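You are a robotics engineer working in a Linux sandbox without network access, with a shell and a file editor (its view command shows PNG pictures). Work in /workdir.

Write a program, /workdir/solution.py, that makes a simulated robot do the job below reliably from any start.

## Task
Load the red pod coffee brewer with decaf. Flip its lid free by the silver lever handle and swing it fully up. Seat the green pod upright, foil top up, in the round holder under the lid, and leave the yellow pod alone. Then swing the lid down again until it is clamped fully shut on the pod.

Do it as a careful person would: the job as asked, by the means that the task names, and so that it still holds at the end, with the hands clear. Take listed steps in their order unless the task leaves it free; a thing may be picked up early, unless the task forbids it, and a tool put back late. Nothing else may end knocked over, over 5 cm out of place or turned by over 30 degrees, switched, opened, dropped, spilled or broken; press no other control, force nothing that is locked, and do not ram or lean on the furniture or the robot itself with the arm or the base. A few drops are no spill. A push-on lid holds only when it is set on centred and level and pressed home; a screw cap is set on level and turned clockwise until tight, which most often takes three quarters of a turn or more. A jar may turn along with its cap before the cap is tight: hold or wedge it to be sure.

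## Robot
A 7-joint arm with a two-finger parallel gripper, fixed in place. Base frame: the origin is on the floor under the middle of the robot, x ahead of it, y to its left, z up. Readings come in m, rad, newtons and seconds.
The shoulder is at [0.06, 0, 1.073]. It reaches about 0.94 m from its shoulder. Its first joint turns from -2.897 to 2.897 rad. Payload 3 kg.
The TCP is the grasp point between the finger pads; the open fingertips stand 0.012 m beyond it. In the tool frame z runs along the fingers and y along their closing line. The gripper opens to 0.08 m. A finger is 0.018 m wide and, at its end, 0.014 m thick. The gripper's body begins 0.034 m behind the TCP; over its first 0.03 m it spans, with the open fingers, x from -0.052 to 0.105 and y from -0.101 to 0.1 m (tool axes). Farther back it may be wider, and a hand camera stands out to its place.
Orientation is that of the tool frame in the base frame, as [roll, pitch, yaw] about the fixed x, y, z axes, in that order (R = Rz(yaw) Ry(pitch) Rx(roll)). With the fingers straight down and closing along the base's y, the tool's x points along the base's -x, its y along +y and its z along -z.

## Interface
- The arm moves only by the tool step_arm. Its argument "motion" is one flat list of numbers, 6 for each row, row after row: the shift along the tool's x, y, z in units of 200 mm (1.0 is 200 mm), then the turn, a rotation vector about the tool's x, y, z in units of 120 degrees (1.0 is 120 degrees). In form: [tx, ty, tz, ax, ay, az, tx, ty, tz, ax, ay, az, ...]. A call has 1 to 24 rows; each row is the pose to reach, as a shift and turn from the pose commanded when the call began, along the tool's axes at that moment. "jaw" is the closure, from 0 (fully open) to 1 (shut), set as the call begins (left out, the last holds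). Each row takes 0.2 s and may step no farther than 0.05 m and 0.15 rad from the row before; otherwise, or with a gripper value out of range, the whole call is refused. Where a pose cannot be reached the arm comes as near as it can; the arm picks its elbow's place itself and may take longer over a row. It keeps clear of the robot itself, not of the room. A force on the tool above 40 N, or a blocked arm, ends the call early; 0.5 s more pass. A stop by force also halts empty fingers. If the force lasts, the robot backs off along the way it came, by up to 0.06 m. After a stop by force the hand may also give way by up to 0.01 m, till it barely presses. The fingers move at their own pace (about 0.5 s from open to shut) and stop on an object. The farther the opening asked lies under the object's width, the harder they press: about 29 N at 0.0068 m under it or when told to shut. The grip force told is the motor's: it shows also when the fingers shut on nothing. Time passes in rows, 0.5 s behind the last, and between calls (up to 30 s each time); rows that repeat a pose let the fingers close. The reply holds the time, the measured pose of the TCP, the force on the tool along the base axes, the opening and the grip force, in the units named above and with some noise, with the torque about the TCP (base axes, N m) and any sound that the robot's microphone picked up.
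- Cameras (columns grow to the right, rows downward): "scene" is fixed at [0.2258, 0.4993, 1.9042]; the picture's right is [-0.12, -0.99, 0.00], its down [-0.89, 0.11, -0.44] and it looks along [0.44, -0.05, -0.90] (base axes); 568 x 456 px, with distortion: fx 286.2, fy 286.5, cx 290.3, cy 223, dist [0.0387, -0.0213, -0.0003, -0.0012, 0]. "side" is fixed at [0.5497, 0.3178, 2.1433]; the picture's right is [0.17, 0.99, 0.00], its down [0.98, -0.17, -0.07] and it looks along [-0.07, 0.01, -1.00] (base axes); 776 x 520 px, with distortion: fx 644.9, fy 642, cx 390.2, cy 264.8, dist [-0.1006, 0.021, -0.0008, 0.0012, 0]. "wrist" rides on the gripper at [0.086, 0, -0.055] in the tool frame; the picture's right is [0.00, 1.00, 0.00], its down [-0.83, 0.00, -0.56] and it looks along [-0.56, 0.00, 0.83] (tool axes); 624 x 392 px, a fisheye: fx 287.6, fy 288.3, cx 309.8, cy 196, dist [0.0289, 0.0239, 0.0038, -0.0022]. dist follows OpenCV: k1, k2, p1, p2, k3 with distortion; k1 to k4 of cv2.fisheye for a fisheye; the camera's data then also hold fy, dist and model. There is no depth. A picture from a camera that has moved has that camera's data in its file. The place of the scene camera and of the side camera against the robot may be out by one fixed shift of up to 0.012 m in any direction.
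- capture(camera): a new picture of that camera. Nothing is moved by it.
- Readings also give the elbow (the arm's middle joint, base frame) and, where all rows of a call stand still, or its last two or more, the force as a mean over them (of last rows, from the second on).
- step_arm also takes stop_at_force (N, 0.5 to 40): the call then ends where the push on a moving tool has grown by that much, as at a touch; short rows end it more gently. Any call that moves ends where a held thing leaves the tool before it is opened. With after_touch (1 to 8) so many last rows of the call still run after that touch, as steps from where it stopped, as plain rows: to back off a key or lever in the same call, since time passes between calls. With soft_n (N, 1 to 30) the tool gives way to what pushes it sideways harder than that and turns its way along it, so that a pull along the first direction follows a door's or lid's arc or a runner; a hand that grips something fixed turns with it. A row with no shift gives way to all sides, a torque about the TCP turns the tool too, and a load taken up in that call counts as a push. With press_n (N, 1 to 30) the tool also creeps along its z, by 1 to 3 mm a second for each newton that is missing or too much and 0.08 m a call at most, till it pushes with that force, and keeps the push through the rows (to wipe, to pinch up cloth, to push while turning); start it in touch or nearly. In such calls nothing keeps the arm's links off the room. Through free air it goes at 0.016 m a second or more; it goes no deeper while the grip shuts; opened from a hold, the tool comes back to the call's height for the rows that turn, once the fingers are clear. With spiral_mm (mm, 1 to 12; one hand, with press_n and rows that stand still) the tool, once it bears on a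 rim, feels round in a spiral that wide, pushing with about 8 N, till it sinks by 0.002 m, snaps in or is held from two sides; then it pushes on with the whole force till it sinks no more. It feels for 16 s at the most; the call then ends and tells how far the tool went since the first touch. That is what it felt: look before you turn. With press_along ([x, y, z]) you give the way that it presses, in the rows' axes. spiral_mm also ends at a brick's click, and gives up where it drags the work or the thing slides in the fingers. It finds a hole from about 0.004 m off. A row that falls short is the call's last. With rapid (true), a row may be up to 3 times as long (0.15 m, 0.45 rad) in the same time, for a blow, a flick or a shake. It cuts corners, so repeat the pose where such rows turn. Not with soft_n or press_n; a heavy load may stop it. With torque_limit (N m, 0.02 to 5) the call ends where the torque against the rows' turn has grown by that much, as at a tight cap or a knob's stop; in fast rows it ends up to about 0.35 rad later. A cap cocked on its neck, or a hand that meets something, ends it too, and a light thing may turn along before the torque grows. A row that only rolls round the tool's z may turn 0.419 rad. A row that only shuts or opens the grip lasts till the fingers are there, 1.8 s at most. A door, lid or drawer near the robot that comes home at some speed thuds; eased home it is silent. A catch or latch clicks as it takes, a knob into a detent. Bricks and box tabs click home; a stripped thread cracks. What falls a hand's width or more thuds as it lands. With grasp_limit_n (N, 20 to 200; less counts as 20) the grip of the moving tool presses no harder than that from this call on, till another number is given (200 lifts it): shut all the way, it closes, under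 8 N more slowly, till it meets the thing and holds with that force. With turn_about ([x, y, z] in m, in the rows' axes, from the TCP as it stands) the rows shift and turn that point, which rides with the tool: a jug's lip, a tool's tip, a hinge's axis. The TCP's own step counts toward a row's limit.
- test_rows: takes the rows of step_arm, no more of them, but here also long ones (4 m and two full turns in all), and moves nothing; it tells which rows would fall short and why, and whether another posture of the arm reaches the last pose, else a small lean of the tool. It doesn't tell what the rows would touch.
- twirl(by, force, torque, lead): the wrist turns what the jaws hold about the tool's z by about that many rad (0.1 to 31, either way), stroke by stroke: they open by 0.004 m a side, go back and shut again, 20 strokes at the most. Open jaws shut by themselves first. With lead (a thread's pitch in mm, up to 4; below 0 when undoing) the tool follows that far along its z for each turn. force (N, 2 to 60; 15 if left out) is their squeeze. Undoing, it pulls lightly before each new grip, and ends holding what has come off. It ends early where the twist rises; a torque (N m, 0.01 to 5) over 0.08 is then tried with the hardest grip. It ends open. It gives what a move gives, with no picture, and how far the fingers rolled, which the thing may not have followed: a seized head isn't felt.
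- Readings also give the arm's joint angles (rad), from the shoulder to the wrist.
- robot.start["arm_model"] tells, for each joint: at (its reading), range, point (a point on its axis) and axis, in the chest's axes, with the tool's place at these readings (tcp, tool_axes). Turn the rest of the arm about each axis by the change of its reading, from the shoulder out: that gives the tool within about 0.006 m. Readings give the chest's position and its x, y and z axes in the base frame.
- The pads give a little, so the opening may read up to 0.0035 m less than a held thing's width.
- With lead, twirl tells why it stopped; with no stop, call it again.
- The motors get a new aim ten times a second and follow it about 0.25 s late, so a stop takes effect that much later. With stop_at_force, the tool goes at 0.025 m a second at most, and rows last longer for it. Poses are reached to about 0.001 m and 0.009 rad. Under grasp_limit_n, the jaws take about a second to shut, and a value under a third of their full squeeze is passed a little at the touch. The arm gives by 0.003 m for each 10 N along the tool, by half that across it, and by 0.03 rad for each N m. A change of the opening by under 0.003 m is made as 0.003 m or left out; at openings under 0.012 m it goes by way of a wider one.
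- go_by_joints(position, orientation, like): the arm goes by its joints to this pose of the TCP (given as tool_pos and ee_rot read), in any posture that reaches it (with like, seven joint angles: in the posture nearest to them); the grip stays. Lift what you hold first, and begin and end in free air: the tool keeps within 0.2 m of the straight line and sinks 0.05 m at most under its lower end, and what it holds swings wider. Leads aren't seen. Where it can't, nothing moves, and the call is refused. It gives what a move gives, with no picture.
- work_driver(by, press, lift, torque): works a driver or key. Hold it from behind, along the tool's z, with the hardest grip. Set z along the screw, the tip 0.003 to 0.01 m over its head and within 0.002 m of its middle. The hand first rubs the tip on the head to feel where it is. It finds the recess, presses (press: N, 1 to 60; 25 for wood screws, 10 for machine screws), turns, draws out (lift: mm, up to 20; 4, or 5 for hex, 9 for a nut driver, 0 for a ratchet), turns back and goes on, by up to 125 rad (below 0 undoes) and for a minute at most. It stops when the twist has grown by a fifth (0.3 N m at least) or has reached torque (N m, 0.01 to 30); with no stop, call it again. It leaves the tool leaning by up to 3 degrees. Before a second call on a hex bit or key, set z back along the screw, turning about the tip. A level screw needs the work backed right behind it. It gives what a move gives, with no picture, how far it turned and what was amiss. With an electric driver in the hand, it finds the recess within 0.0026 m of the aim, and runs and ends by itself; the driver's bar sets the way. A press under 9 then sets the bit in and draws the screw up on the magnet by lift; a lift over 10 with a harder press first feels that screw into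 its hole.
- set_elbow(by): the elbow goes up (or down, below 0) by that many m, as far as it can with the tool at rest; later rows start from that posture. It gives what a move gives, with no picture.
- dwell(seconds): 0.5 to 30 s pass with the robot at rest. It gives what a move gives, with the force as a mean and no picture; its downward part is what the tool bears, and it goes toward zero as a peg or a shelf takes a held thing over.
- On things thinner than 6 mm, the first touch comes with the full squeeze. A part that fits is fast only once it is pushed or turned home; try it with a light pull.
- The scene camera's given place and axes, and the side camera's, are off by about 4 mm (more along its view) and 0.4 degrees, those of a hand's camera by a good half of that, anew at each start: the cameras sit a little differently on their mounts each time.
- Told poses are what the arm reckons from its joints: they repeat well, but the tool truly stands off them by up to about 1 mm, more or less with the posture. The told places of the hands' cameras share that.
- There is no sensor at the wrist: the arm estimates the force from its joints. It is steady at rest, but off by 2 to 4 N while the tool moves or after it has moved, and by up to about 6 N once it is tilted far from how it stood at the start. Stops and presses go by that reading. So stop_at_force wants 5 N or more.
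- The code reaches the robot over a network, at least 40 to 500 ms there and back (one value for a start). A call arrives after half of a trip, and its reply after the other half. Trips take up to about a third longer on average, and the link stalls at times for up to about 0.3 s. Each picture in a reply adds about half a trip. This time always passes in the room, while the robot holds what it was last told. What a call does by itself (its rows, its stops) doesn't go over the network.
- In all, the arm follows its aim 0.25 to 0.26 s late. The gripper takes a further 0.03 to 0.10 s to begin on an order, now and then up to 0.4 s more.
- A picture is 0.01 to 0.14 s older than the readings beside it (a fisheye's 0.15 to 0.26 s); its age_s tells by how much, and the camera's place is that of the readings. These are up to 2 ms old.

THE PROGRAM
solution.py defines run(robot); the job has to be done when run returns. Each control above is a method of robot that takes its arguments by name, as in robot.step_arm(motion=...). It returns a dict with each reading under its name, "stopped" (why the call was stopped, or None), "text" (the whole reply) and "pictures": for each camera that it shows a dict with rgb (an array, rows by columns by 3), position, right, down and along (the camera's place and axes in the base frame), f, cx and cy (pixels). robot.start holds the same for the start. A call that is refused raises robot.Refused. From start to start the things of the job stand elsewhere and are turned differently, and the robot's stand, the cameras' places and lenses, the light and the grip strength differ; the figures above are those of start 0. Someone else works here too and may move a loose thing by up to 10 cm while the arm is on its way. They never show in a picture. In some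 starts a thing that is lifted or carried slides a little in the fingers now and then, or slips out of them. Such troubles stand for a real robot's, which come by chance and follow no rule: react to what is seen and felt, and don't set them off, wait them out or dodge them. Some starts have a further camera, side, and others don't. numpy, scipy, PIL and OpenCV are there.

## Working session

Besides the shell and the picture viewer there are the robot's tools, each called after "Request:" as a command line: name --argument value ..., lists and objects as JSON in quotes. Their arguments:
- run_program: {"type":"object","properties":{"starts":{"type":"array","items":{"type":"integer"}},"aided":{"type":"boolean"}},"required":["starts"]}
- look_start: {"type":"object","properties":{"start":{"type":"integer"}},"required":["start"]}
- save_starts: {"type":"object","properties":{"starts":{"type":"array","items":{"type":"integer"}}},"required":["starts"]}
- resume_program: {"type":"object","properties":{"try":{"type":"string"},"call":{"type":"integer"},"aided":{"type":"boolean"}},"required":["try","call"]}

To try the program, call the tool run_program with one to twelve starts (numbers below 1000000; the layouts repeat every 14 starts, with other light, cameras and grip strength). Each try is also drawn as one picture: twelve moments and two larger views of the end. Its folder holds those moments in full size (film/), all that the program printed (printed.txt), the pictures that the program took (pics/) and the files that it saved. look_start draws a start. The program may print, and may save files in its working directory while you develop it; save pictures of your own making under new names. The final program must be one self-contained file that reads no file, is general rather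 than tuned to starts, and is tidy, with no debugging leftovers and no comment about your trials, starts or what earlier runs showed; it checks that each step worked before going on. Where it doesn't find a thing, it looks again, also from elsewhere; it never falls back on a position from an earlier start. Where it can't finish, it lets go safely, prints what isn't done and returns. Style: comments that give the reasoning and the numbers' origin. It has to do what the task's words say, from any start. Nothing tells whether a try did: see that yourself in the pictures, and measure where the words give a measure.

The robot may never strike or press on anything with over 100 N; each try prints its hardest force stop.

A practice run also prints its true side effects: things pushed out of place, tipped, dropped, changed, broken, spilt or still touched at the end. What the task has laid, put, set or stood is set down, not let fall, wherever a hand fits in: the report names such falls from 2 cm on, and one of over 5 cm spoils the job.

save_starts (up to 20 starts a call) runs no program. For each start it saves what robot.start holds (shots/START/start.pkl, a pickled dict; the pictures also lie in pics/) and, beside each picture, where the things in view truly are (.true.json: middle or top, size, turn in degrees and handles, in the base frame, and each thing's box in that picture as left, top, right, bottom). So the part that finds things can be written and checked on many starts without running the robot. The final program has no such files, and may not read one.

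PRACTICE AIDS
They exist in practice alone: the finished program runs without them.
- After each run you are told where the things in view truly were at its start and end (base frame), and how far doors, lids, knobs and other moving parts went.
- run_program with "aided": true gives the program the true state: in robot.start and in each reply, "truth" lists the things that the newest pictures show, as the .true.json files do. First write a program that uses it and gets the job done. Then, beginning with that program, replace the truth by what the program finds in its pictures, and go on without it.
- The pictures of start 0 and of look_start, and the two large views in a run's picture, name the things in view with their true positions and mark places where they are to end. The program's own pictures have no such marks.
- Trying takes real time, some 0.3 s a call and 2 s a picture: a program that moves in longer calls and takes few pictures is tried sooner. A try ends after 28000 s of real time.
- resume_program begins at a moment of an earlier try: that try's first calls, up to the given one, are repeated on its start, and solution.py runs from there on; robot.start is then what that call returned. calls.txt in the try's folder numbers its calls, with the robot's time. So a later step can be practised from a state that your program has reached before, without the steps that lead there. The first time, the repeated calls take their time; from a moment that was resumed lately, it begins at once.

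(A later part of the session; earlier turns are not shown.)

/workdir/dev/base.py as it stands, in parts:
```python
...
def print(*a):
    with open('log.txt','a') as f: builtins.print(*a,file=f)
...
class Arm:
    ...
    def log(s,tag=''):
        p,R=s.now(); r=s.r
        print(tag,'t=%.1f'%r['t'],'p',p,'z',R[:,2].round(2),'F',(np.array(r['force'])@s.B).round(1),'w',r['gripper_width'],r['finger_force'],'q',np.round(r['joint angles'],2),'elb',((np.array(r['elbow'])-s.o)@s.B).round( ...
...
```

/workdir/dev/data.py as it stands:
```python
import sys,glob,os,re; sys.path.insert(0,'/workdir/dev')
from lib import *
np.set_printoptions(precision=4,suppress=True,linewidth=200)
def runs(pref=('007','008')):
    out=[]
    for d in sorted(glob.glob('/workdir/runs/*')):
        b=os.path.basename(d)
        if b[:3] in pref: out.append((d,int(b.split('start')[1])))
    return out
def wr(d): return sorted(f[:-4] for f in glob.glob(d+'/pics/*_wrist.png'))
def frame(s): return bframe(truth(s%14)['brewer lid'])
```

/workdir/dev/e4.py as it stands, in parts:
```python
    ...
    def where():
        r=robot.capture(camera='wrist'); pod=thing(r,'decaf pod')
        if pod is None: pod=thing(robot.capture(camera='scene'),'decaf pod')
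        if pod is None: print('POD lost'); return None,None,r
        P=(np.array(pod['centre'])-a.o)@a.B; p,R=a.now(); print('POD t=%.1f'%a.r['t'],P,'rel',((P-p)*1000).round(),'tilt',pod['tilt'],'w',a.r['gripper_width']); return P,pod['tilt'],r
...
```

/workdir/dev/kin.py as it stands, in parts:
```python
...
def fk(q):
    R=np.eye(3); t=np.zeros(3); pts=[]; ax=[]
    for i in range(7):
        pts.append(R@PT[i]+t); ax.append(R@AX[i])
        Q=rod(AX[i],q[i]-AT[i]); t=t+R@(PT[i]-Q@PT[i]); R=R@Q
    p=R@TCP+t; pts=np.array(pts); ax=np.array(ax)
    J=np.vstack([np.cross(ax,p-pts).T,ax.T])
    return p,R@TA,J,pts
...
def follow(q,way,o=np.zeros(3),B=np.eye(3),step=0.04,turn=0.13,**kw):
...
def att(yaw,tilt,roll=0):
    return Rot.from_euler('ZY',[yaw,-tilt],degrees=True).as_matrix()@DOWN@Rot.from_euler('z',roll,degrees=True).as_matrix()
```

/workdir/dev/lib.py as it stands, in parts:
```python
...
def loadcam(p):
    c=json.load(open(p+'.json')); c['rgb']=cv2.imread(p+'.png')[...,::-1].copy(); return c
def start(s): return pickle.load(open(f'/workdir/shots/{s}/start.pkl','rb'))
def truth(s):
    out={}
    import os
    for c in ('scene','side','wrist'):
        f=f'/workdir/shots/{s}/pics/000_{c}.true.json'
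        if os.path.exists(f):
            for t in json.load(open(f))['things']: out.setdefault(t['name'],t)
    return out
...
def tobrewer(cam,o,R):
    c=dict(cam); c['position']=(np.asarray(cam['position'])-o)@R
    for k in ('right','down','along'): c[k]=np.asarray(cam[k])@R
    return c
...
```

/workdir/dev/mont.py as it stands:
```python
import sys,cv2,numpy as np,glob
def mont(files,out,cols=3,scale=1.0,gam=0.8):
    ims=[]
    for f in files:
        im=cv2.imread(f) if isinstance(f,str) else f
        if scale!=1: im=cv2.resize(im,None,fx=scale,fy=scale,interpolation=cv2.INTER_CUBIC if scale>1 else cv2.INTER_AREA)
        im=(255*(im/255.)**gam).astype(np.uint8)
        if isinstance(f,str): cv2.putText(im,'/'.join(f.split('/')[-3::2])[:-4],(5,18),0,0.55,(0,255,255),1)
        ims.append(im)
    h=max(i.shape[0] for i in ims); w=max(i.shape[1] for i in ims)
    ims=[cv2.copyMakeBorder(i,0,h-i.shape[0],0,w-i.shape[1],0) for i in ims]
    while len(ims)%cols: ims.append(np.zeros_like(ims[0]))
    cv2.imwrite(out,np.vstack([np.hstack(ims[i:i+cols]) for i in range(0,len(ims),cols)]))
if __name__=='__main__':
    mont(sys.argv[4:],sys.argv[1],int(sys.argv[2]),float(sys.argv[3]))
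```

View /tmp/a.png

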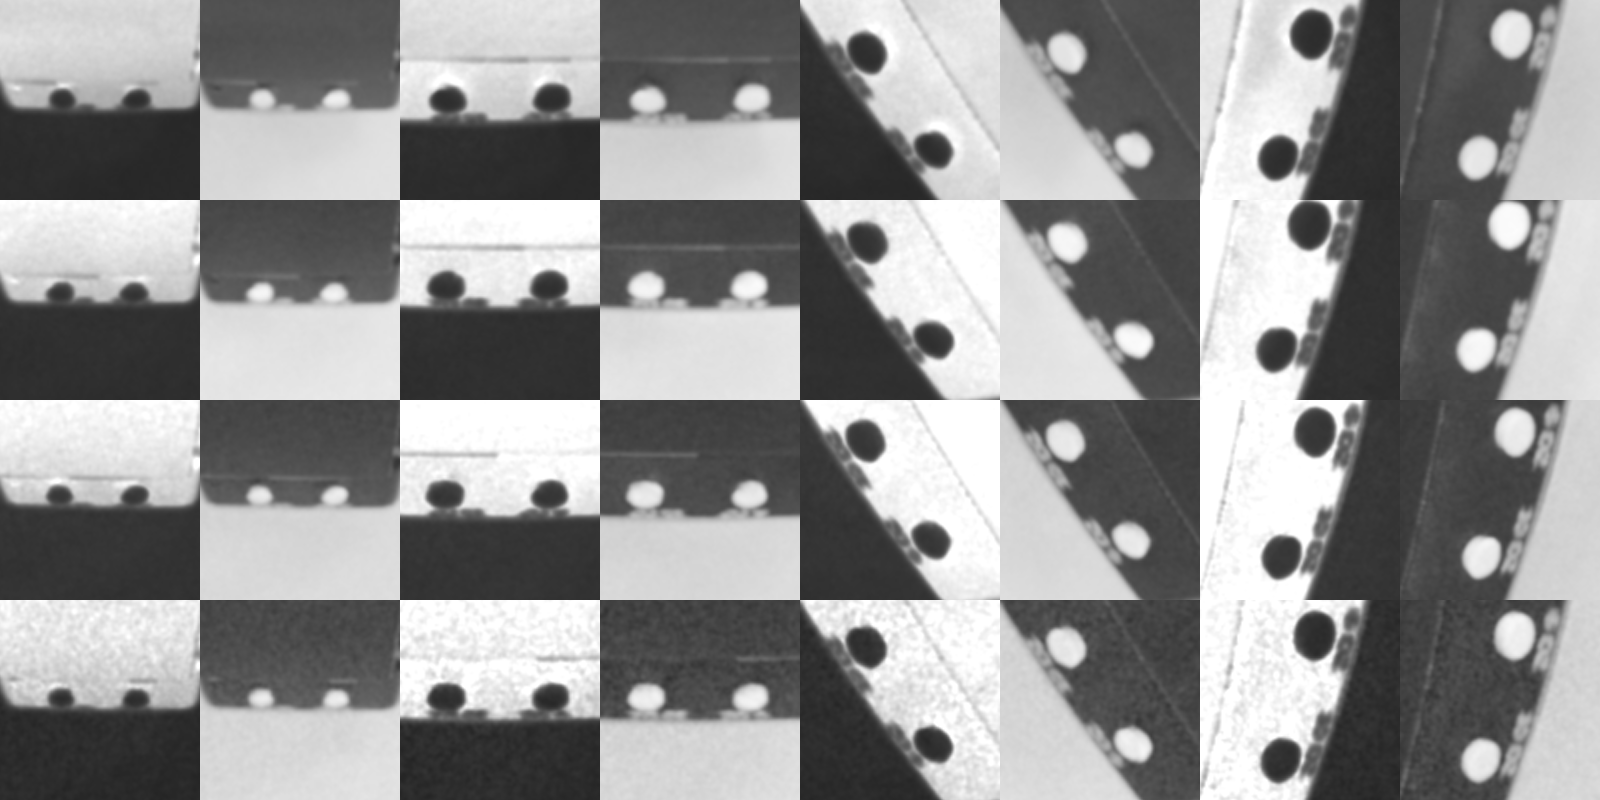

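```bash
cd /workdir/dev; cat > p1.py <<'E'
import cv2
import numpy as np
from scipy.optimize import least_squares
from scipy.spatial.transform import Rotation as Rot

def unit(v):
    return v / np.linalg.norm(v, axis=-1, keepdims=True)

class View:
    def __init__(self, picture):
        self.picture = picture
        self.eye = np.array(picture['position'], float)
        self.axes = np.array([picture[k] for k in ('right', 'down', 'along')], float)
        self.focal = np.array([picture['f'], picture.get('fy', picture['f'])])
        self.centre = np.array([picture['cx'], picture['cy']])
        self.dist = np.array(picture.get('dist', [0] * 5), float)
        self.fisheye = picture.get('model') == 'fisheye'
        r, g, b = cv2.split(cv2.GaussianBlur(picture['rgb'].astype(np.float32), (0, 0), 0.8))
        total = r + g + b + 20
        self.hue = (r + b - 2 * g) / total
        self.maps = {'red': 0.5 * r - g, 'not red': g - 0.5 * r, 'green': g - r, 'pale': g}
    def mounted(self, mount):
        import copy
        other = copy.copy(self)
        other.eye = self.eye + mount[:3] @ self.axes
        other.axes = Rot.from_rotvec(mount[3:]).as_matrix().T @ self.axes
        return other
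    def project(self, points):
        x, y, z = ((np.atleast_2d(points) - self.eye) @ self.axes.T).T
        k = self.dist
        if self.fisheye:
            r = np.hypot(x, y) + 1e-12
            t = np.arctan2(r, z)
            s = t * np.polyval([*k[3::-1], 1], t * t) / r
            a, b = x * s, y * s
        else:
            a, b = x / z, y / z
            q = a * a + b * b
            s = np.polyval([k[4], k[1], k[0], 1], q)
            a, b = (a * s + 2 * k[2] * a * b + k[3] * (q + 2 * a * a), b * s + 2 * k[3] * a * b + k[2] * (q + 2 * b * b))
        return np.c_[a, b] * self.focal + self.centre

def ring(u0, u1, half, z, power=2, n=32):
    t = np.linspace(0, 2 * np.pi, n, endpoint=False)
    c, s = (np.sign(f) * abs(f) ** (2 / power) for f in (np.cos(t), np.sin(t)))
    return np.c_[(u0 + u1 + (u1 - u0) * c) / 2, half * s, np.full(n, z)]
def disc(r,z): return ring(-r,r,r,z)

def outline(eye, solid, n):
    d = solid - eye
    look = unit(d.mean(0))
    side = unit(np.cross(look, np.eye(3)[np.argmin(abs(look))]))
    flat = d @ np.c_[side, np.cross(look, side)] / (d @ look)[:, None]
    hull = cv2.convexHull(flat.astype(np.float32), returnPoints=False).ravel()
    hull = np.r_[hull, hull[0]]
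    run = np.r_[0, np.cumsum(np.linalg.norm(np.diff(flat[hull], axis=0), axis=1))]
    at = np.interp(np.linspace(0, run[-1], n, endpoint=False), run, np.arange(len(hull)))
    i = at.astype(int)
    weights = np.zeros((n, len(solid)))
    weights[np.arange(n), hull[i]] = 1 - (at - i)
    weights[np.arange(n), hull[i + 1]] += at - i
    return weights

def find_edges(view, solid, kind, reach, n=48):
    weights = outline(view.eye, solid, n)
    px = view.project(weights @ solid)
    along = unit(np.roll(px, -1, 0) - np.roll(px, 1, 0))
    normal = along[:, ::-1] * [1, -1]
    steps = np.arange(-reach - 3, reach + 3.1, 0.5)
    at = (px[:, None] + steps[:, None] * normal[:, None]).astype(np.float32)
    read = lambda m: cv2.remap(m, at[..., 0], at[..., 1], cv2.INTER_LINEAR, borderValue=np.nan)
    profile, hue = read(view.maps[kind]), read(view.hue)
    fall = np.nan_to_num(profile[:, 4:-8] - profile[:, 8:-4])
    inner, outer = hue[:, :-12], hue[:, 12:]
    right = {'red': (inner > 0.2) & (outer < 0.12), 'not red': (inner < 0.15) & (outer > 0.2),
             'green': (inner < -0.15) & (outer > -0.1), 'pale': (abs(inner) < 0.1)}[kind]
    best = np.clip(np.argmax(fall * right, 1), 1, fall.shape[1] - 2)
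    a, b, c = (fall[np.arange(n), best + k] for k in (-1, 0, 1))
    good = right[np.arange(n), best] & (b > 4) & (b >= a) & (b > c)
    offset = steps[6 + best] + 0.25 * (a - c) / np.where(good, a - 2 * b + c, -1)
    return weights[good], normal[good], (px + offset[:, None] * normal)[good]

def fit_outlines(model, guess, spread, reaches):
    guess = np.array(guess, float); x = guess
    for reach in reaches:
        edges = [find_edges(*part, reach) for part in model(x)]
        def gaps(x):
            return [((view.project(w @ solid) - seen) * normal).sum(1) for (view, solid, _), (w, normal, seen) in zip(model(x), edges)]
        def misfit(x):
            g = np.concatenate(gaps(x)); s=reach/4
            return np.r_[0.5*g / (1 + (g / s) ** 2) ** 0.25, (x - guess) / spread]
        x = least_squares(misfit, x, x_scale=spread, max_nfev=12).x
    return x, np.array([(abs(g) < 1.5).sum() / 48 for g in gaps(x)]), gaps(x), edges
E
cat > t5.py <<'E'
from data import *
from p1 import *
from mont import mont
import time
def lidbox(p=(-0.055,0.07,0.068,1.226)):
    return np.array([[u,v,z] for u in p[:2] for v in (-p[2],p[2]) for z in (1.2,p[3])])
BUT=[np.r_[disc(0.008,1.2105),disc(0.008,1.2175)]+[0.132,v,0] for v in (-.03,.03)]
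D=[]
for d,s in runs(('006',)):
    o,R=frame(s); D.append((s,[View(tobrewer(loadcam(f),o,R)) for f in wr(d)[1:]]))
ims=[]
for use in ((0,1,2,3),(1,2,3),(1,3)):
    E=[]
    for s,vs in D:
        def model(x):
            T=Rot.from_euler('z',x[3]).as_matrix().T
            return [(vs[i].mounted(x[4:]),b@T+x[:3],'not red') for i in use for b in BUT]
        t=time.time()
        x,q,g,ed=fit_outlines(model,np.zeros(10),np.r_[[0.02]*3,0.1,[0.002]*3,[0.004]*3],(8,5,3,3))
        E.append(np.r_[x[:3]*1000,np.degrees(x[3]),np.mean(np.concatenate(g))])
        if len(use)==4: print(s,E[-1].round(2),(x[4:7]*1000).round(1),np.degrees(x[7:]).round(2),q.round(2),round(time.time()-t,1))
    print(use,'mean',np.mean(E,0).round(2),'sd',np.std(E,0).round(2))
E
python t5.py
```

```text
10 [-3.28  0.    1.36  0.6  -0.23] [1.1 0.5 0.4] [0.1  0.09 0.06] [0.62 0.6  0.5  0.62 0.52 0.75 0.75 0.79] 0.2
11 [-5.22  0.09  0.84  0.35 -0.47] [1.2 3.  1.7] [-0.27  0.12 -0.01] [0.54 0.48 0.46 0.38 0.58 0.69 0.81 0.88] 0.2
12 [-2.56 -0.88  0.94 -0.08 -0.34] [0.3 2.4 1.7] [-0.11  0.02 -0.09] [0.67 0.67 0.65 0.71 0.83 0.71 0.79 0.85] 0.1
13 [-3.46 -0.08  1.93 -0.19 -0.35] [0.2 1.3 0.7] [-0.02  0.02 -0.05] [0.62 0.62 0.69 0.56 0.73 0.67 0.83 0.83] 0.2
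15 [-2.97  2.35  4.68 -0.07 -0.37] [-2.9  1.9  1.3] [-0.04 -0.25 -0.1 ] [0.67 0.56 0.58 0.6  0.73 0.56 0.85 0.71] 0.2
18 [-3.08 -1.02  0.35 -0.13 -0.21] [-0.1  2.8  1.6] [ 0.03  0.07 -0.04] [0.65 0.62 0.67 0.6  0.77 0.81 0.88 0.88] 0.2
21 [-3.45 -0.39  1.32  0.04 -0.24] [0.6 1.3 0.7] [ 0.04  0.08 -0.01] [0.67 0.54 0.6  0.73 0.81 0.69 0.96 0.83] 0.2
3 [-1.87  0.5   2.19 -0.1  -0.02] [0.6 1.1 0.6] [ 0.    0.07 -0.04] [0.56 0.4  0.48 0.58 0.69 0.67 0.88 0.88] 0.2
5 [-1.83  0.86  2.7  -0.23 -0.12] [0.3 1.  0.7] [ 0.   -0.04 -0.02] [0.67 0.65 0.67 0.6  0.79 0.85 0.92 0.88] 0.1
6 [-2.52  1.29  0.1  -0.18 -0.22] [2.1 2.6 1.7] [ 0.13  0.08 -0.05] [0.67 0.48 0.75 0.71 0.83 0.73 0.92 0.96] 0.2
8 [-2.89  1.1   3.65  0.18 -0.19] [-1.4  2.3  1.5] [ 0.02 -0.12 -0.08] [0.56 0.56 0.46 0.48 0.65 0.69 0.85 0.85] 0.2
9 [-4.86  0.08  1.13 -0.37 -0.41] [ 0.4 -0.5 -0.4] [-0.02  0.09  0.02] [0.67 0.65 0.46 0.54 0.71 0.71 0.79 0.85] 0.2
(0, 1, 2, 3) mean [-3.17  0.32  1.76 -0.02 -0.26] sd [0.99 0.92 1.3  0.26 0.12]
(1, 2, 3) mean [-2.76  0.39  1.41 -0.05 -0.38] sd [1.04 0.95 1.42 0.27 0.11]
(1, 3) mean [-2.64  0.3   1.45  0.02 -0.38] sd [1.03 1.11 1.8  0.36 0.13]
```

```bash
cd /workdir/dev; cat > t6.py <<'E'
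from data import *
from p1 import *
from mont import mont
def lidbox(u0,u1,hw,zt,al=0,zb=1.2,r=0.003):
    t=np.linspace(0,np.pi/2,4); pts=[]
    for a in t:
        i=r*(1-np.cos(a)); z=zt-r+r*np.sin(a)
        pts+=[[u,v,z] for u in (u0+i,u1-i) for v in (-hw+i,hw-i)]
    pts+=[[u,v,zb] for u in (u0,u1) for v in (-hw,hw)]
    piv=np.array([0.074,0,1.226])
    return (np.array(pts)-piv)@Rot.from_euler('y',al,degrees=True).as_matrix().T+piv
def but(u,r,z0,z1): return [np.r_[disc(r,z0),disc(r,z1)]+[u,v,0] for v in (-.03,.03)]
D=[]
for d,s in runs(('007','008')):
    o,R=frame(s); L=open(d+'/log.txt').read()
    al=[float(x) for x in re.findall(r'lid (\S+) ',L)][5]
    pods=[np.array(m.split(),float) for m in re.findall(r'POD t=\S+ \[([^]]*)\]',L)]
    D.append((s,[View(tobrewer(loadcam(f),o,R)) for f in wr(d)[1:]],al,pods))
G0=np.array([0.132,0.008,1.2105,1.2175, -0.055,0.07,0.068,1.226, 0.03,1.2,1.185, 0.0235,0.0205,0,0])
def parts(G,m,d):
    s,vs,al,pods=d; V=[v.mounted(m[:6]) for v in vs]; off=m[6:9]
    P=[(V[i],b+off,'not red') for i in (0,1,2,3) for b in but(*G[:4])]
    P+=[(V[i],lidbox(*G[4:8])+off,'red') for i in (1,2,3,4)]+[(V[5],lidbox(*G[4:8],al)+off,'red')]
    P+=[(V[i],np.r_[disc(G[8],G[9]),disc(G[8],G[10])]+off+[G[13],G[14],0],'not red') for i in (5,6)]
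    P+=[(V[7+i],disc(G[11],G[12])+pods[i]+off,'green') for i in (0,1,-8+len(V))]
    return P
if __name__=='__main__':
    G=G0.copy(); M=[np.zeros(9) for d in D]; SP=np.r_[[0.002]*3,[0.004]*3,[0.0006]*3]
    for it,reach in enumerate((8,6,4,3,3)):
        ED=[[find_edges(*p,reach) for p in parts(G,m,d)] for m,d in zip(M,D)]
        def gaps(G,m,d,ed): return [((v.project(w@so)-seen)*n).sum(1) for (v,so,_),(w,n,seen) in zip(parts(G,m,d),ed)]
        def res(G,m,d,ed):
            g=np.concatenate(gaps(G,m,d,ed)); return np.r_[0.5*g/(1+(g/(reach/4))**2)**0.25,m/SP]
        for k in range(3):
            nG=len(G); N=nG+9*len(D); H=np.zeros((N,N)); b=np.zeros(N)
            for j,(m,d,ed) in enumerate(zip(M,D,ED)):
                r0=res(G,m,d,ed); x=np.r_[G,m]; J=np.array([(res((x+1e-5*e)[:nG],(x+1e-5*e)[nG:],d,ed)-r0)/1e-5 for e in np.eye(len(x))]).T
                ix=np.r_[np.arange(nG),nG+9*j+np.arange(9)]; H[np.ix_(ix,ix)]+=J.T@J; b[ix]-=J.T@r0
            H[:nG,:nG]+=np.eye(nG)/0.002**2
            dx=np.linalg.solve(H,b); G+=dx[:nG]; M=[m+dx[nG+9*j:nG+9*j+9] for j,m in enumerate(M)]
        print(G)
    print('mount mean',(np.mean(M,0)*1000).round(2),'sd',(np.std(M,0)*1000).round(2))
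    A=[gaps(G,m,d,ed) for m,d,ed in zip(M,D,ED)]
    for k in range(len(A[0])):
        g=np.concatenate([a[k] for a in A]); print(k,len(g)//len(A),np.median(g).round(2),np.median(abs(g)).round(2),end=' | ')
    pickle.dump((G,{d[0]:m for d,m in zip(D,M)}),open('/tmp/cal.pkl','wb'))
    ims={}
    for j in (0,):
        for (v,so,kind),(w,n,seen) in zip(parts(G,M[j],D[j]),ED[j]):
            im=ims.setdefault(id(v.picture),cv2.resize(v.picture['rgb'][...,::-1],None,fx=2,fy=2))
            for p in v.project(outline(v.eye,so,48)@so): cv2.circle(im,tuple(np.round(p*2+.5).astype(int)),1,(255,255,0),-1)
            for p in seen: cv2.circle(im,tuple(np.round(p*2+.5).astype(int)),2,(0,255,0),-1)
    mont([i[:700,100:1150] for i in list(ims.values())[1:7]],'/tmp/a.png',2,0.9)
E
python t6.py
```

```text
[ 0.1316  0.0087  1.2113  1.2167 -0.0535  0.071   0.0686  1.2292  0.0303  1.2007  1.1968  0.0225  0.0209 -0.0001 -0.0006]
[ 0.1314  0.009   1.2116  1.2172 -0.0535  0.0715  0.0688  1.2292  0.0308  1.2007  1.2015  0.0226  0.0212 -0.0003 -0.0002]
[ 0.1314  0.009   1.2117  1.2173 -0.0535  0.0714  0.0689  1.2292  0.0308  1.2016  1.201   0.0226  0.0213 -0.0005 -0.0002]
[ 0.1314  0.0091  1.2116  1.2173 -0.0535  0.0715  0.069   1.2292  0.0308  1.2011  1.2017  0.0226  0.0213 -0.0005 -0.0002]
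[ 0.1314  0.0091  1.2116  1.2173 -0.0536  0.0716  0.0691  1.2291  0.0308  1.2017  1.2011  0.0226  0.0214 -0.0005 -0.0002]
mount mean [-0.18  1.47  0.21 -0.48  1.28  0.39 -0.17 -0.01 -0.02] sd [1.22 1.3  1.54 2.64 3.5  2.06 0.42 0.64 0.26]
0 30 0.46 0.54 | 1 30 0.25 0.42 | 2 33 0.08 0.36 | 3 31 0.16 0.38 | 4 38 -0.07 0.29 | 5 36 -0.03 0.27 | 6 43 -0.11 0.24 | 7 45 -0.12 0.22 | 8 18 0.07 0.43 | 9 13 -0.0 0.31 | 10 14 -0.15 0.3 | 11 3 0.78 0.78 | 12 13 -0.0 0.25 | 13 40 0.1 0.37 | 14 23 -0.12 0.39 | 15 42 0.25 0.3 | 16 43 -0.01 0.36 | 17 48 -0.17 0.44 | 
```

View /tmp/a.png

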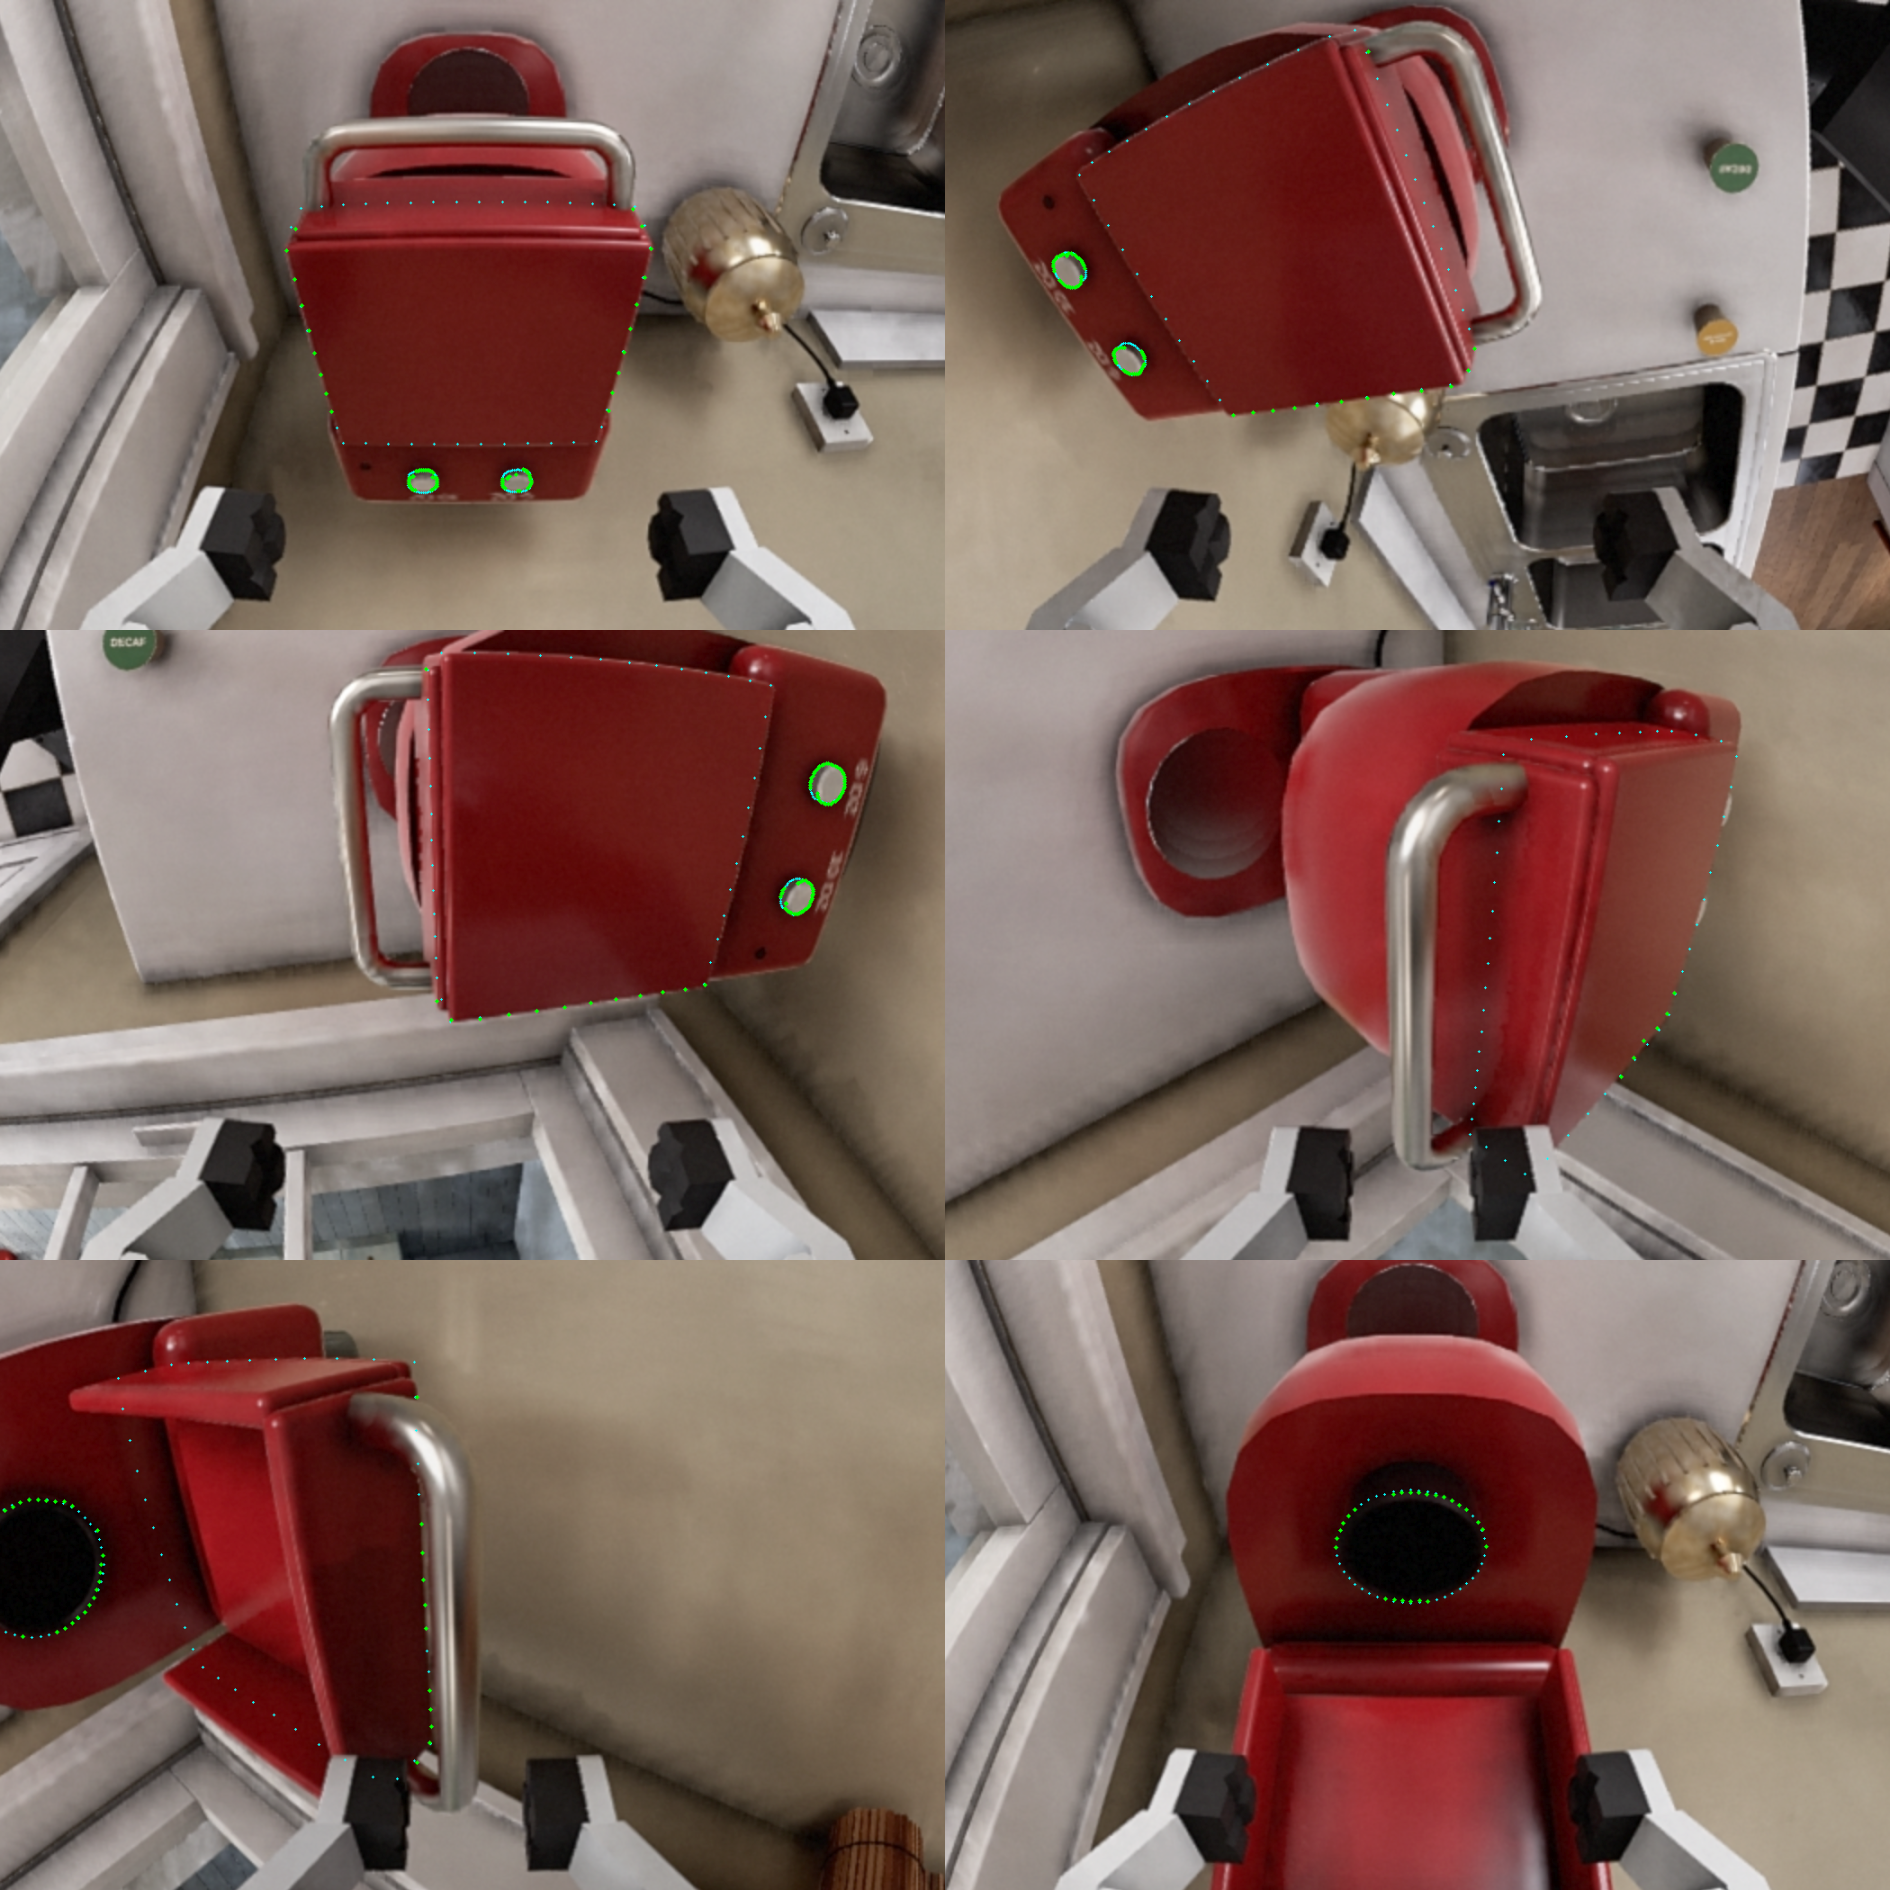

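```bash
cd /workdir/dev; cat > t7.py <<'E'
from t6 import *
import time
G,MM=pickle.load(open('/tmp/cal.pkl','rb'))
BUT=but(0.1314,0.009,1.2116,1.2173); LID=lidbox(-0.0535,0.0715,0.069,1.229)
rng=np.random.default_rng(0)
for use in ((0,1,2,3),(1,2,3),(0,1,3),(1,3)):
  for lid in (0,1):
    E=[];Q=[]
    for s,vs,al,pods in D:
        def model(x):
            T=Rot.from_euler('z',x[3]).as_matrix().T; V={i:vs[i].mounted(x[4:]) for i in use}
            return [(V[i],b@T+x[:3],'not red') for i in use for b in BUT]+[(V[i],LID@T+x[:3],'red') for i in use if i and lid]
        x0=np.r_[rng.normal(size=3)*0.002,rng.normal()*0.01,np.zeros(6)]
        x,q,g,ed=fit_outlines(model,x0,np.r_[[0.02]*3,0.1,[0.0015]*3,[0.003]*3],(12,8,5,3))
        E.append(np.r_[x[:3]*1000,np.degrees(x[3]),(x[4:7]-MM[s][:3])*1000]); Q.append(q)
    print(use,lid,'mean',np.mean(E,0).round(1),'sd',np.std(E,0).round(2),'max',np.abs(E).max(0).round(1),np.min(Q,0).round(2))
E
python t7.py; python -c "
from kin import *; print(RNG)"
```

```text
(0, 1, 2, 3) 0 mean [ 0.   0.1 -0.7  0.   0.3 -0.3  0.5] sd [0.63 0.75 1.77 0.22 0.71 0.84 1.35] max [1.3 1.5 3.6 0.4 1.2 1.5 2.7] [0.4  0.35 0.5  0.42 0.56 0.62 0.69 0.9 ]
(0, 1, 2, 3) 1 mean [-0.2 -0.  -0.5  0.1  0.2 -0.3  0.5] sd [0.47 0.8  1.64 0.13 0.67 0.85 1.35] max [1.  1.4 3.4 0.4 1.1 1.5 2.7] [0.4  0.33 0.5  0.42 0.58 0.65 0.75 0.9  0.31 0.23 0.21]
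(1, 2, 3) 0 mean [ 0.2  0.1 -0.9  0.   0.4 -0.6  0.4] sd [0.7  0.76 1.78 0.2  0.7  0.86 1.36] max [1.3 1.4 3.7 0.4 1.2 1.6 2.7] [0.52 0.42 0.58 0.58 0.71 0.9 ]
(1, 2, 3) 1 mean [-0.2 -0.  -0.6  0.   0.3 -0.5  0.4] sd [0.42 0.8  1.67 0.13 0.66 0.85 1.35] max [0.8 1.4 3.5 0.3 1.1 1.5 2.7] [0.5  0.42 0.58 0.6  0.75 0.9  0.31 0.25 0.21]
(0, 1, 3) 0 mean [ 0.2  0.1 -0.5  0.1  0.5 -0.6  0.3] sd [0.58 0.9  2.12 0.35 0.65 0.76 1.6 ] max [1.  1.7 4.3 0.7 1.2 1.6 3.1] [0.4  0.4  0.5  0.4  0.71 0.9 ]
(0, 1, 3) 1 mean [ 0.3  0.4 -0.5  0.1  0.5 -0.8  0.2] sd [0.58 1.14 1.88 0.15 0.61 0.76 1.6 ] max [1.5 2.5 4.  0.3 1.3 1.8 3. ] [0.42 0.52 0.52 0.42 0.71 0.88 0.31 0.23]
(1, 3) 0 mean [ 0.3  0.2 -0.9  0.   0.5 -0.7  0.3] sd [0.67 1.09 2.31 0.28 0.67 0.78 1.6 ] max [1.2 2.6 5.  0.4 1.2 2.  3. ] [0.5  0.4  0.71 0.88]
(1, 3) 1 mean [ 0.2  0.2 -0.6  0.1  0.6 -0.9  0.2] sd [0.6  1.17 1.9  0.16 0.61 0.76 1.62] max [1.5 2.5 4.3 0.4 1.3 2.  2.9] [0.52 0.4  0.71 0.88 0.31 0.23]
[[-2.86234  2.86234]
 [-1.72788  1.72788]
 [-2.86234  2.86234]
 [ 0.10472  3.03687]
 [-2.86234  2.86234]
 [-0.57596  3.12414]
 [-3.64774  2.07694]]
```

```bash
cd /workdir/dev; cat > t8.py <<'E'
from data import *
from kin import *
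import kin
for s in range(14):
    o,R=frame(s); st=start(s); print(s,((np.array([0.06,0,1.073])-o)@R).round(3),np.degrees(np.arctan2(R[1,0],R[0,0])).round(),((np.array(truth(s)['decaf pod']['centre'])-o)@R)[:2].round(3) if 'decaf pod' in truth(s) else None)
print(fk(np.zeros(7))[3],fk(np.zeros(7))[0])
for s in (9,13,3):
  o,B=frame(s); st=start(s); q0=follow(np.array(st['joint angles']),[((-0.3,0.08,1.38),B.T@fk(np.array(st['joint angles']))[1]),((-0.2,0.1,1.25),att(0,0,0))],o,B)[-1][0]
  for P in ((-0.33,0.1),(-0.33,0.25),(-0.29,0.15),(-0.25,0.15)):
    out=[]
    for h in (-90,-60,-30,0,30,60,90,120,150,180):
        A=att(h,22,0); w=follow(q0,[((*P,1.15),att(h/2,0,0)),((*P,1.1),att(h,0,0)),((*P,1.0),A),((*P,0.935),A)],o,B); q=w[-1][0]
        out.append('%d:%s q4 %.2f q6 %.2f ev %.2f'%(h,'ok' if max(e for _,e in w)<1e-3 else 'NO',q[3],q[5],((fk(q)[3][3]-o)@B)[1]))
    print(s,P,' | '.join(out))
E
python t8.py
```

```text
0 [-0.673  0.132  1.073] 45.0 [-0.083  0.139]
1 [-0.724  0.182  1.073] 45.0 [-0.292  0.158]
2 [-0.616  0.215  1.073] 90.0 [-0.049  0.216]
3 [-0.673  0.083  1.073] 45.0 [-0.258  0.113]
4 [-0.673  0.132  1.073] 45.0 [-0.268  0.131]
5 [-0.656  0.175  1.073] 0.0 [-0.075  0.327]
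6 [-0.673  0.132  1.073] 45.0 [-0.069  0.201]
7 [-0.574  0.332  1.073] 45.0 [-0.2    0.138]
8 [-0.673  0.083  1.073] 45.0 [-0.192  0.218]
9 [-0.624  0.132  1.073] 45.0 [-0.122  0.117]
10 [-0.623  0.182  1.073] 45.0 [-0.262  0.218]
11 [-0.724  0.133  1.073] 45.0 [-0.125  0.202]
12 [-0.673  0.132  1.073] 45.0 [-0.122  0.176]
13 [-0.666  0.165  1.073] 90.0 [-0.229  0.17 ]
[[ 0.06    0.      1.073 ]
 [ 0.06    0.      1.073 ]
 [ 0.06   -0.      1.3891]
 [ 0.1425  0.      1.389 ]
 [ 0.06   -0.0001  1.7729]
 [ 0.06   -0.0001  1.7729]
 [-0.028  -0.0001  1.8799]] [-0.028  -0.      1.9799]
9 (-0.33, 0.1) -90:ok q4 3.01 q6 0.74 ev 0.16 | -60:ok q4 3.03 q6 1.21 ev -0.10 | -30:NO q4 3.01 q6 1.13 ev -0.13 | 0:NO q4 3.02 q6 1.13 ev -0.15 | 30:NO q4 2.98 q6 0.88 ev -0.12 | 60:ok q4 3.03 q6 0.85 ev -0.09 | 90:ok q4 2.91 q6 1.02 ev -0.11 | 120:ok q4 2.79 q6 1.26 ev -0.14 | 150:ok q4 2.70 q6 1.46 ev -0.16 | 180:ok q4 2.66 q6 1.62 ev -0.16
9 (-0.33, 0.25) -90:ok q4 2.84 q6 0.86 ev 0.21 | -60:ok q4 2.96 q6 0.67 ev 0.15 | -30:ok q4 3.03 q6 0.62 ev 0.04 | 0:NO q4 3.03 q6 1.15 ev -0.16 | 30:NO q4 3.02 q6 1.01 ev -0.18 | 60:ok q4 3.03 q6 0.79 ev -0.16 | 90:ok q4 3.02 q6 0.58 ev -0.06 | 120:ok q4 2.88 q6 0.83 ev -0.08 | 150:ok q4 2.76 q6 1.05 ev -0.08 | 180:ok q4 2.67 q6 1.23 ev -0.07
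9 (-0.29, 0.15) -90:ok q4 2.86 q6 0.76 ev 0.17 | -60:ok q4 2.97 q6 0.56 ev 0.14 | -30:ok q4 3.03 q6 0.43 ev 0.07 | 0:ok q4 3.02 q6 0.54 ev -0.04 | 30:ok q4 3.01 q6 0.53 ev -0.08 | 60:ok q4 3.00 q6 0.49 ev -0.04 | 90:ok q4 2.87 q6 0.77 ev -0.08 | 120:ok q4 2.74 q6 1.02 ev -0.11 | 150:ok q4 2.63 q6 1.23 ev -0.11 | 180:ok q4 2.57 q6 1.40 ev -0.12
9 (-0.25, 0.15) -90:ok q4 2.74 q6 0.76 ev 0.16 | -60:ok q4 2.85 q6 0.56 ev 0.13 | -30:ok q4 2.94 q6 0.30 ev 0.12 | 0:ok q4 2.99 q6 0.13 ev 0.09 | 30:ok q4 2.98 q6 0.20 ev 0.03 | 60:ok q4 2.89 q6 0.43 ev -0.02 | 90:ok q4 2.76 q6 0.70 ev -0.06 | 120:ok q4 2.63 q6 0.95 ev -0.07 | 150:ok q4 2.52 q6 1.16 ev -0.07 | 180:ok q4 2.46 q6 1.32 ev -0.07
13 (-0.33, 0.1) -90:ok q4 2.91 q6 0.60 ev 0.30 | -60:ok q4 3.03 q6 0.37 ev 0.30 | -30:ok q4 3.02 q6 0.36 ev 0.33 | 0:ok q4 3.02 q6 0.34 ev 0.27 | 30:ok q4 3.03 q6 0.34 ev 0.16 | 60:ok q4 2.93 q6 0.57 ev 0.12 | 90:ok q4 2.81 q6 0.80 ev 0.12 | 120:ok q4 2.69 q6 0.97 ev 0.12 | 150:ok q4 2.62 q6 1.07 ev 0.12 | 180:ok q4 2.61 q6 1.10 ev 0.13
13 (-0.33, 0.25) -90:ok q4 2.78 q6 0.83 ev 0.33 | -60:ok q4 2.91 q6 0.59 ev 0.31 | -30:ok q4 3.02 q6 0.33 ev 0.27 | 0:ok q4 3.01 q6 0.32 ev 0.28 | 30:ok q4 3.01 q6 0.31 ev 0.21 | 60:ok q4 3.00 q6 0.39 ev 0.13 | 90:ok q4 2.89 q6 0.64 ev 0.13 | 120:ok q4 2.77 q6 0.85 ev 0.14 | 150:ok q4 2.66 q6 1.00 ev 0.15 | 180:ok q4 2.60 q6 1.08 ev 0.15
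13 (-0.29, 0.15) -90:ok q4 2.77 q6 0.66 ev 0.28 | -60:ok q4 2.90 q6 0.40 ev 0.27 | -30:ok q4 2.99 q6 0.18 ev 0.24 | 0:ok q4 3.01 q6 0.10 ev 0.18 | 30:ok q4 2.95 q6 0.25 ev 0.15 | 60:ok q4 2.85 q6 0.51 ev 0.14 | 90:ok q4 2.73 q6 0.76 ev 0.14 | 120:ok q4 2.61 q6 0.95 ev 0.14 | 150:ok q4 2.53 q6 1.07 ev 0.15 | 180:ok q4 2.50 q6 1.10 ev 0.15
13 (-0.25, 0.15) -90:ok q4 2.64 q6 0.70 ev 0.22 | -60:ok q4 2.77 q6 0.42 ev 0.24 | -30:ok q4 2.87 q6 0.17 ev 0.22 | 0:ok q4 2.89 q6 0.09 ev 0.18 | 30:ok q4 2.82 q6 0.26 ev 0.16 | 60:ok q4 2.72 q6 0.54 ev 0.15 | 90:ok q4 2.60 q6 0.78 ev 0.15 | 120:ok q4 2.48 q6 0.98 ev 0.15 | 150:ok q4 2.40 q6 1.09 ev 0.16 | 180:ok q4 2.37 q6 1.13 ev 0.16
3 (-0.33, 0.1) -90:ok q4 2.83 q6 0.75 ev 0.13 | -60:ok q4 2.96 q6 0.51 ev 0.12 | -30:ok q4 3.03 q6 0.33 ev 0.07 | 0:ok q4 3.02 q6 0.33 ev -0.03 | 30:ok q4 3.03 q6 0.32 ev -0.07 | 60:ok q4 3.00 q6 0.42 ev -0.04 | 90:ok q4 2.87 q6 0.67 ev -0.05 | 120:ok q4 2.74 q6 0.89 ev -0.05 | 150:ok q4 2.64 q6 1.05 ev -0.04 | 180:ok q4 2.59 q6 1.14 ev -0.03
3 (-0.33, 0.25) -90:ok q4 2.63 q6 0.88 ev 0.20 | -60:ok q4 2.75 q6 0.68 ev 0.13 | -30:ok q4 2.87 q6 0.42 ev 0.12 | 0:ok q4 2.97 q6 0.17 ev 0.11 | 30:ok q4 3.00 q6 0.09 ev 0.06 | 60:ok q4 2.95 q6 0.22 ev 0.02 | 90:ok q4 2.85 q6 0.48 ev 0.02 | 120:ok q4 2.72 q6 0.74 ev 0.03 | 150:ok q4 2.59 q6 0.94 ev 0.06 | 180:ok q4 2.51 q6 1.07 ev 0.08
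3 (-0.29, 0.15) -90:ok q4 2.67 q6 0.79 ev 0.14 | -60:ok q4 2.79 q6 0.57 ev 0.11 | -30:ok q4 2.89 q6 0.30 ev 0.11 | 0:ok q4 2.97 q6 0.11 ev 0.08 | 30:ok q4 2.96 q6 0.13 ev 0.03 | 60:ok q4 2.88 q6 0.34 ev 0.00 | 90:ok q4 2.76 q6 0.61 ev 0.00 | 120:ok q4 2.63 q6 0.85 ev 0.03 | 150:ok q4 2.52 q6 1.02 ev 0.05 | 180:ok q4 2.46 q6 1.10 ev 0.07
3 (-0.25, 0.15) -90:ok q4 2.55 q6 0.80 ev 0.14 | -60:ok q4 2.66 q6 0.60 ev 0.10 | -30:ok q4 2.76 q6 0.32 ev 0.10 | 0:ok q4 2.84 q6 0.11 ev 0.08 | 30:ok q4 2.84 q6 0.14 ev 0.05 | 60:ok q4 2.75 q6 0.38 ev 0.04 | 90:ok q4 2.62 q6 0.67 ev 0.05 | 120:ok q4 2.49 q6 0.91 ev 0.07 | 150:ok q4 2.38 q6 1.07 ev 0.10 | 180:ok q4 2.33 q6 1.14 ev 0.11
```

```bash
cd /workdir; grep -h -E "click|heard" runs/00[3-5]*/printed.txt runs/008_start5/log.txt | cut -c1-330 | sed 's/q \[.*elb/elb/' | head -8; grep -h -o -E "\| stopped[^|]*\|" runs/00*/printed.txt runs/00*/log.txt | sed 's/[0-9.]\+/N/g' | sort | uniq -c | cut -c1-330; grep -h -E "^al" runs/005_start0/printed.txt | cut -c1-120; python - <<'E'
import pickle; s=pickle.load(open('/workdir/shots/0/start.pkl','rb')); print(list(s)); print({k:v for k,v in s['arm_model'].items()}); print(s['chest position'],s['chest axes'])
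E
```

```text
al0 t=89.8 p [-0.0855  0.0001  1.2015] z [ 0.7   0.   -0.71] F [1.8 3.3 0.3] w 0.0115 17.7 elb [-0.65  0.14  1.4 ] | None | ['mean force: [-1.1, 3.65, 0.36]', 'heard: click'] []
al0 t=116.3 p [-0.0857  0.0001  1.2015] z [ 0.71  0.   -0.7 ] F [3.7 4.9 1.7] w 0.0115 22.1 elb [-0.65  0.16  1.39] | None | ['mean force: [-0.46, 6.22, 1.94]', 'heard: click', 'stops so far: 1, the hardest at 58 N'] []
al0 t=107.8 p [-0.0855 -0.0002  1.2019] z [ 0.71 -0.   -0.71] F [-0.5 -7.3  1.2] w 0.0115 21.0 elb [-0.62  0.23  1.4 ] | None | ['mean force: [7.34, -0.54, 1.23]', 'heard: click'] []
al0 t=94.0 p [-0.0854 -0.0001  1.2011] z [ 0.71 -0.   -0.71] F [-4.4  0.6  0.6] w 0.0116 17.5 elb [-0.58  0.29  1.4 ] | None | ['mean force: [-3.47, -2.71, 0.53]', 'heard: click'] []
      3 | stopped in row N: the arm was blocked (forearm on something outside); the commanded pose is now the measured one |
      1 | stopped in row N: the arm was blocked; the commanded pose is now the measured one |
     15 | stopped in row N: the force on the tool changed by as much as was asked; the commanded pose now lies on the row's line, as far along as the tool got |
      1 | stopped in row N: the force on the tool passed its limit at N N (the readings are from after the stop); the commanded pose is now the measured one |
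      1 | stopped in row N: the held thing left the tool; the commanded pose is now the measured one |
al8 t=82.7 p [-0.0874  0.0001  1.2242] z [ 0.72 -0.   -0.7 ] F [0.4 0.6 0.4] w 0.0115 17.6 q [ 0.29 -0.23  0.26  2.21  0
al6 t=84.4 p [-0.0871  0.0001  1.2175] z [ 0.72 -0.   -0.7 ] F [0.4 1.1 0.1] w 0.0115 17.5 q [ 0.3  -0.22  0.26  2.22  0
al4 t=85.8 p [-0.0867  0.0002  1.2129] z [ 0.71 -0.   -0.7 ] F [3.6 0.9 1.8] w 0.0115 17.5 q [ 0.29 -0.22  0.26  2.22  0
al2 t=87.4 p [-0.0862  0.0001  1.2071] z [ 0.71  0.   -0.7 ] F [3.3 2.1 0.4] w 0.0115 17.7 q [ 0.3  -0.21  0.26  2.23  0
al1 t=88.6 p [-0.0857  0.0002  1.2043] z [ 0.71  0.   -0.7 ] F [ 2.1  2.  -0.5] w 0.0115 17.6 q [ 0.3  -0.2   0.26  2.23
al0 t=89.8 p [-0.0855  0.0001  1.2015] z [ 0.7   0.   -0.71] F [1.8 3.3 0.3] w 0.0115 17.7 q [ 0.3  -0.2   0.26  2.23  0
al-1 t=91.1 p [-0.0855  0.0001  1.2015] z [ 0.71 -0.   -0.71] F [1.6 3.7 4.8] w 0.0115 17.4 q [ 0.3  -0.2   0.27  2.23  
['stopped', 'text', 't', 'tool_pos', 'ee_rot', 'force', 'ft_torque', 'gripper_width', 'finger_force', 'joint angles', 'elbow', 'chest position', 'chest axes', 'pictures', 'arm_model']
{'at': [0.02356, -0.79238, 0.02635, 2.15688, 0.01955, 1.77814, 0.04363], 'range': [[-2.86234, 2.86234], [-1.72788, 1.72788], [-2.86234, 2.86234], [0.10472, 3.03687], [-2.86234, 2.86234], [-0.57596, 3.12414], [-3.64774, 2.07694]], 'point': [[0.06, 0.0, 0.0], [0.06, 0.0, 0.0], [-0.165, -0.0053, 0.2219], [-0.1071, -0.0017, 0.2806], [0.2514, 0.0163, 0.4399], [0.2514, 0.0163, 0.4399], [0.3392, 0.0204, 0.3328]], 'axis': [[0.0, 0.0, 1.0], [-0.0235, 0.9997, 0.0], [-0.7119, -0.0167, 0.7021], [-0.0421, 0.9989, -0.0188], [0.9778, 0.045, 0.2047], [-0.0461, 0.9989, 0.0003], [-0.0013, 0.0002, -1.0]], 'slides': [False, False, False, False, False, False, False], 'tcp': [0.3391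, 0.0205, 0.2328], 'tool_axes': [[-1.0, -0.0024, 0.0013], [-0.0024, 1.0, 0.0002], [-0.0013, 0.0002, -1.0]]}
[0.0001, -0.0001, 1.0731] [[1.0, 0.0, 0.0], [0.0, 1.0, 0.0], [0.0, 0.0, 1.0]]
```

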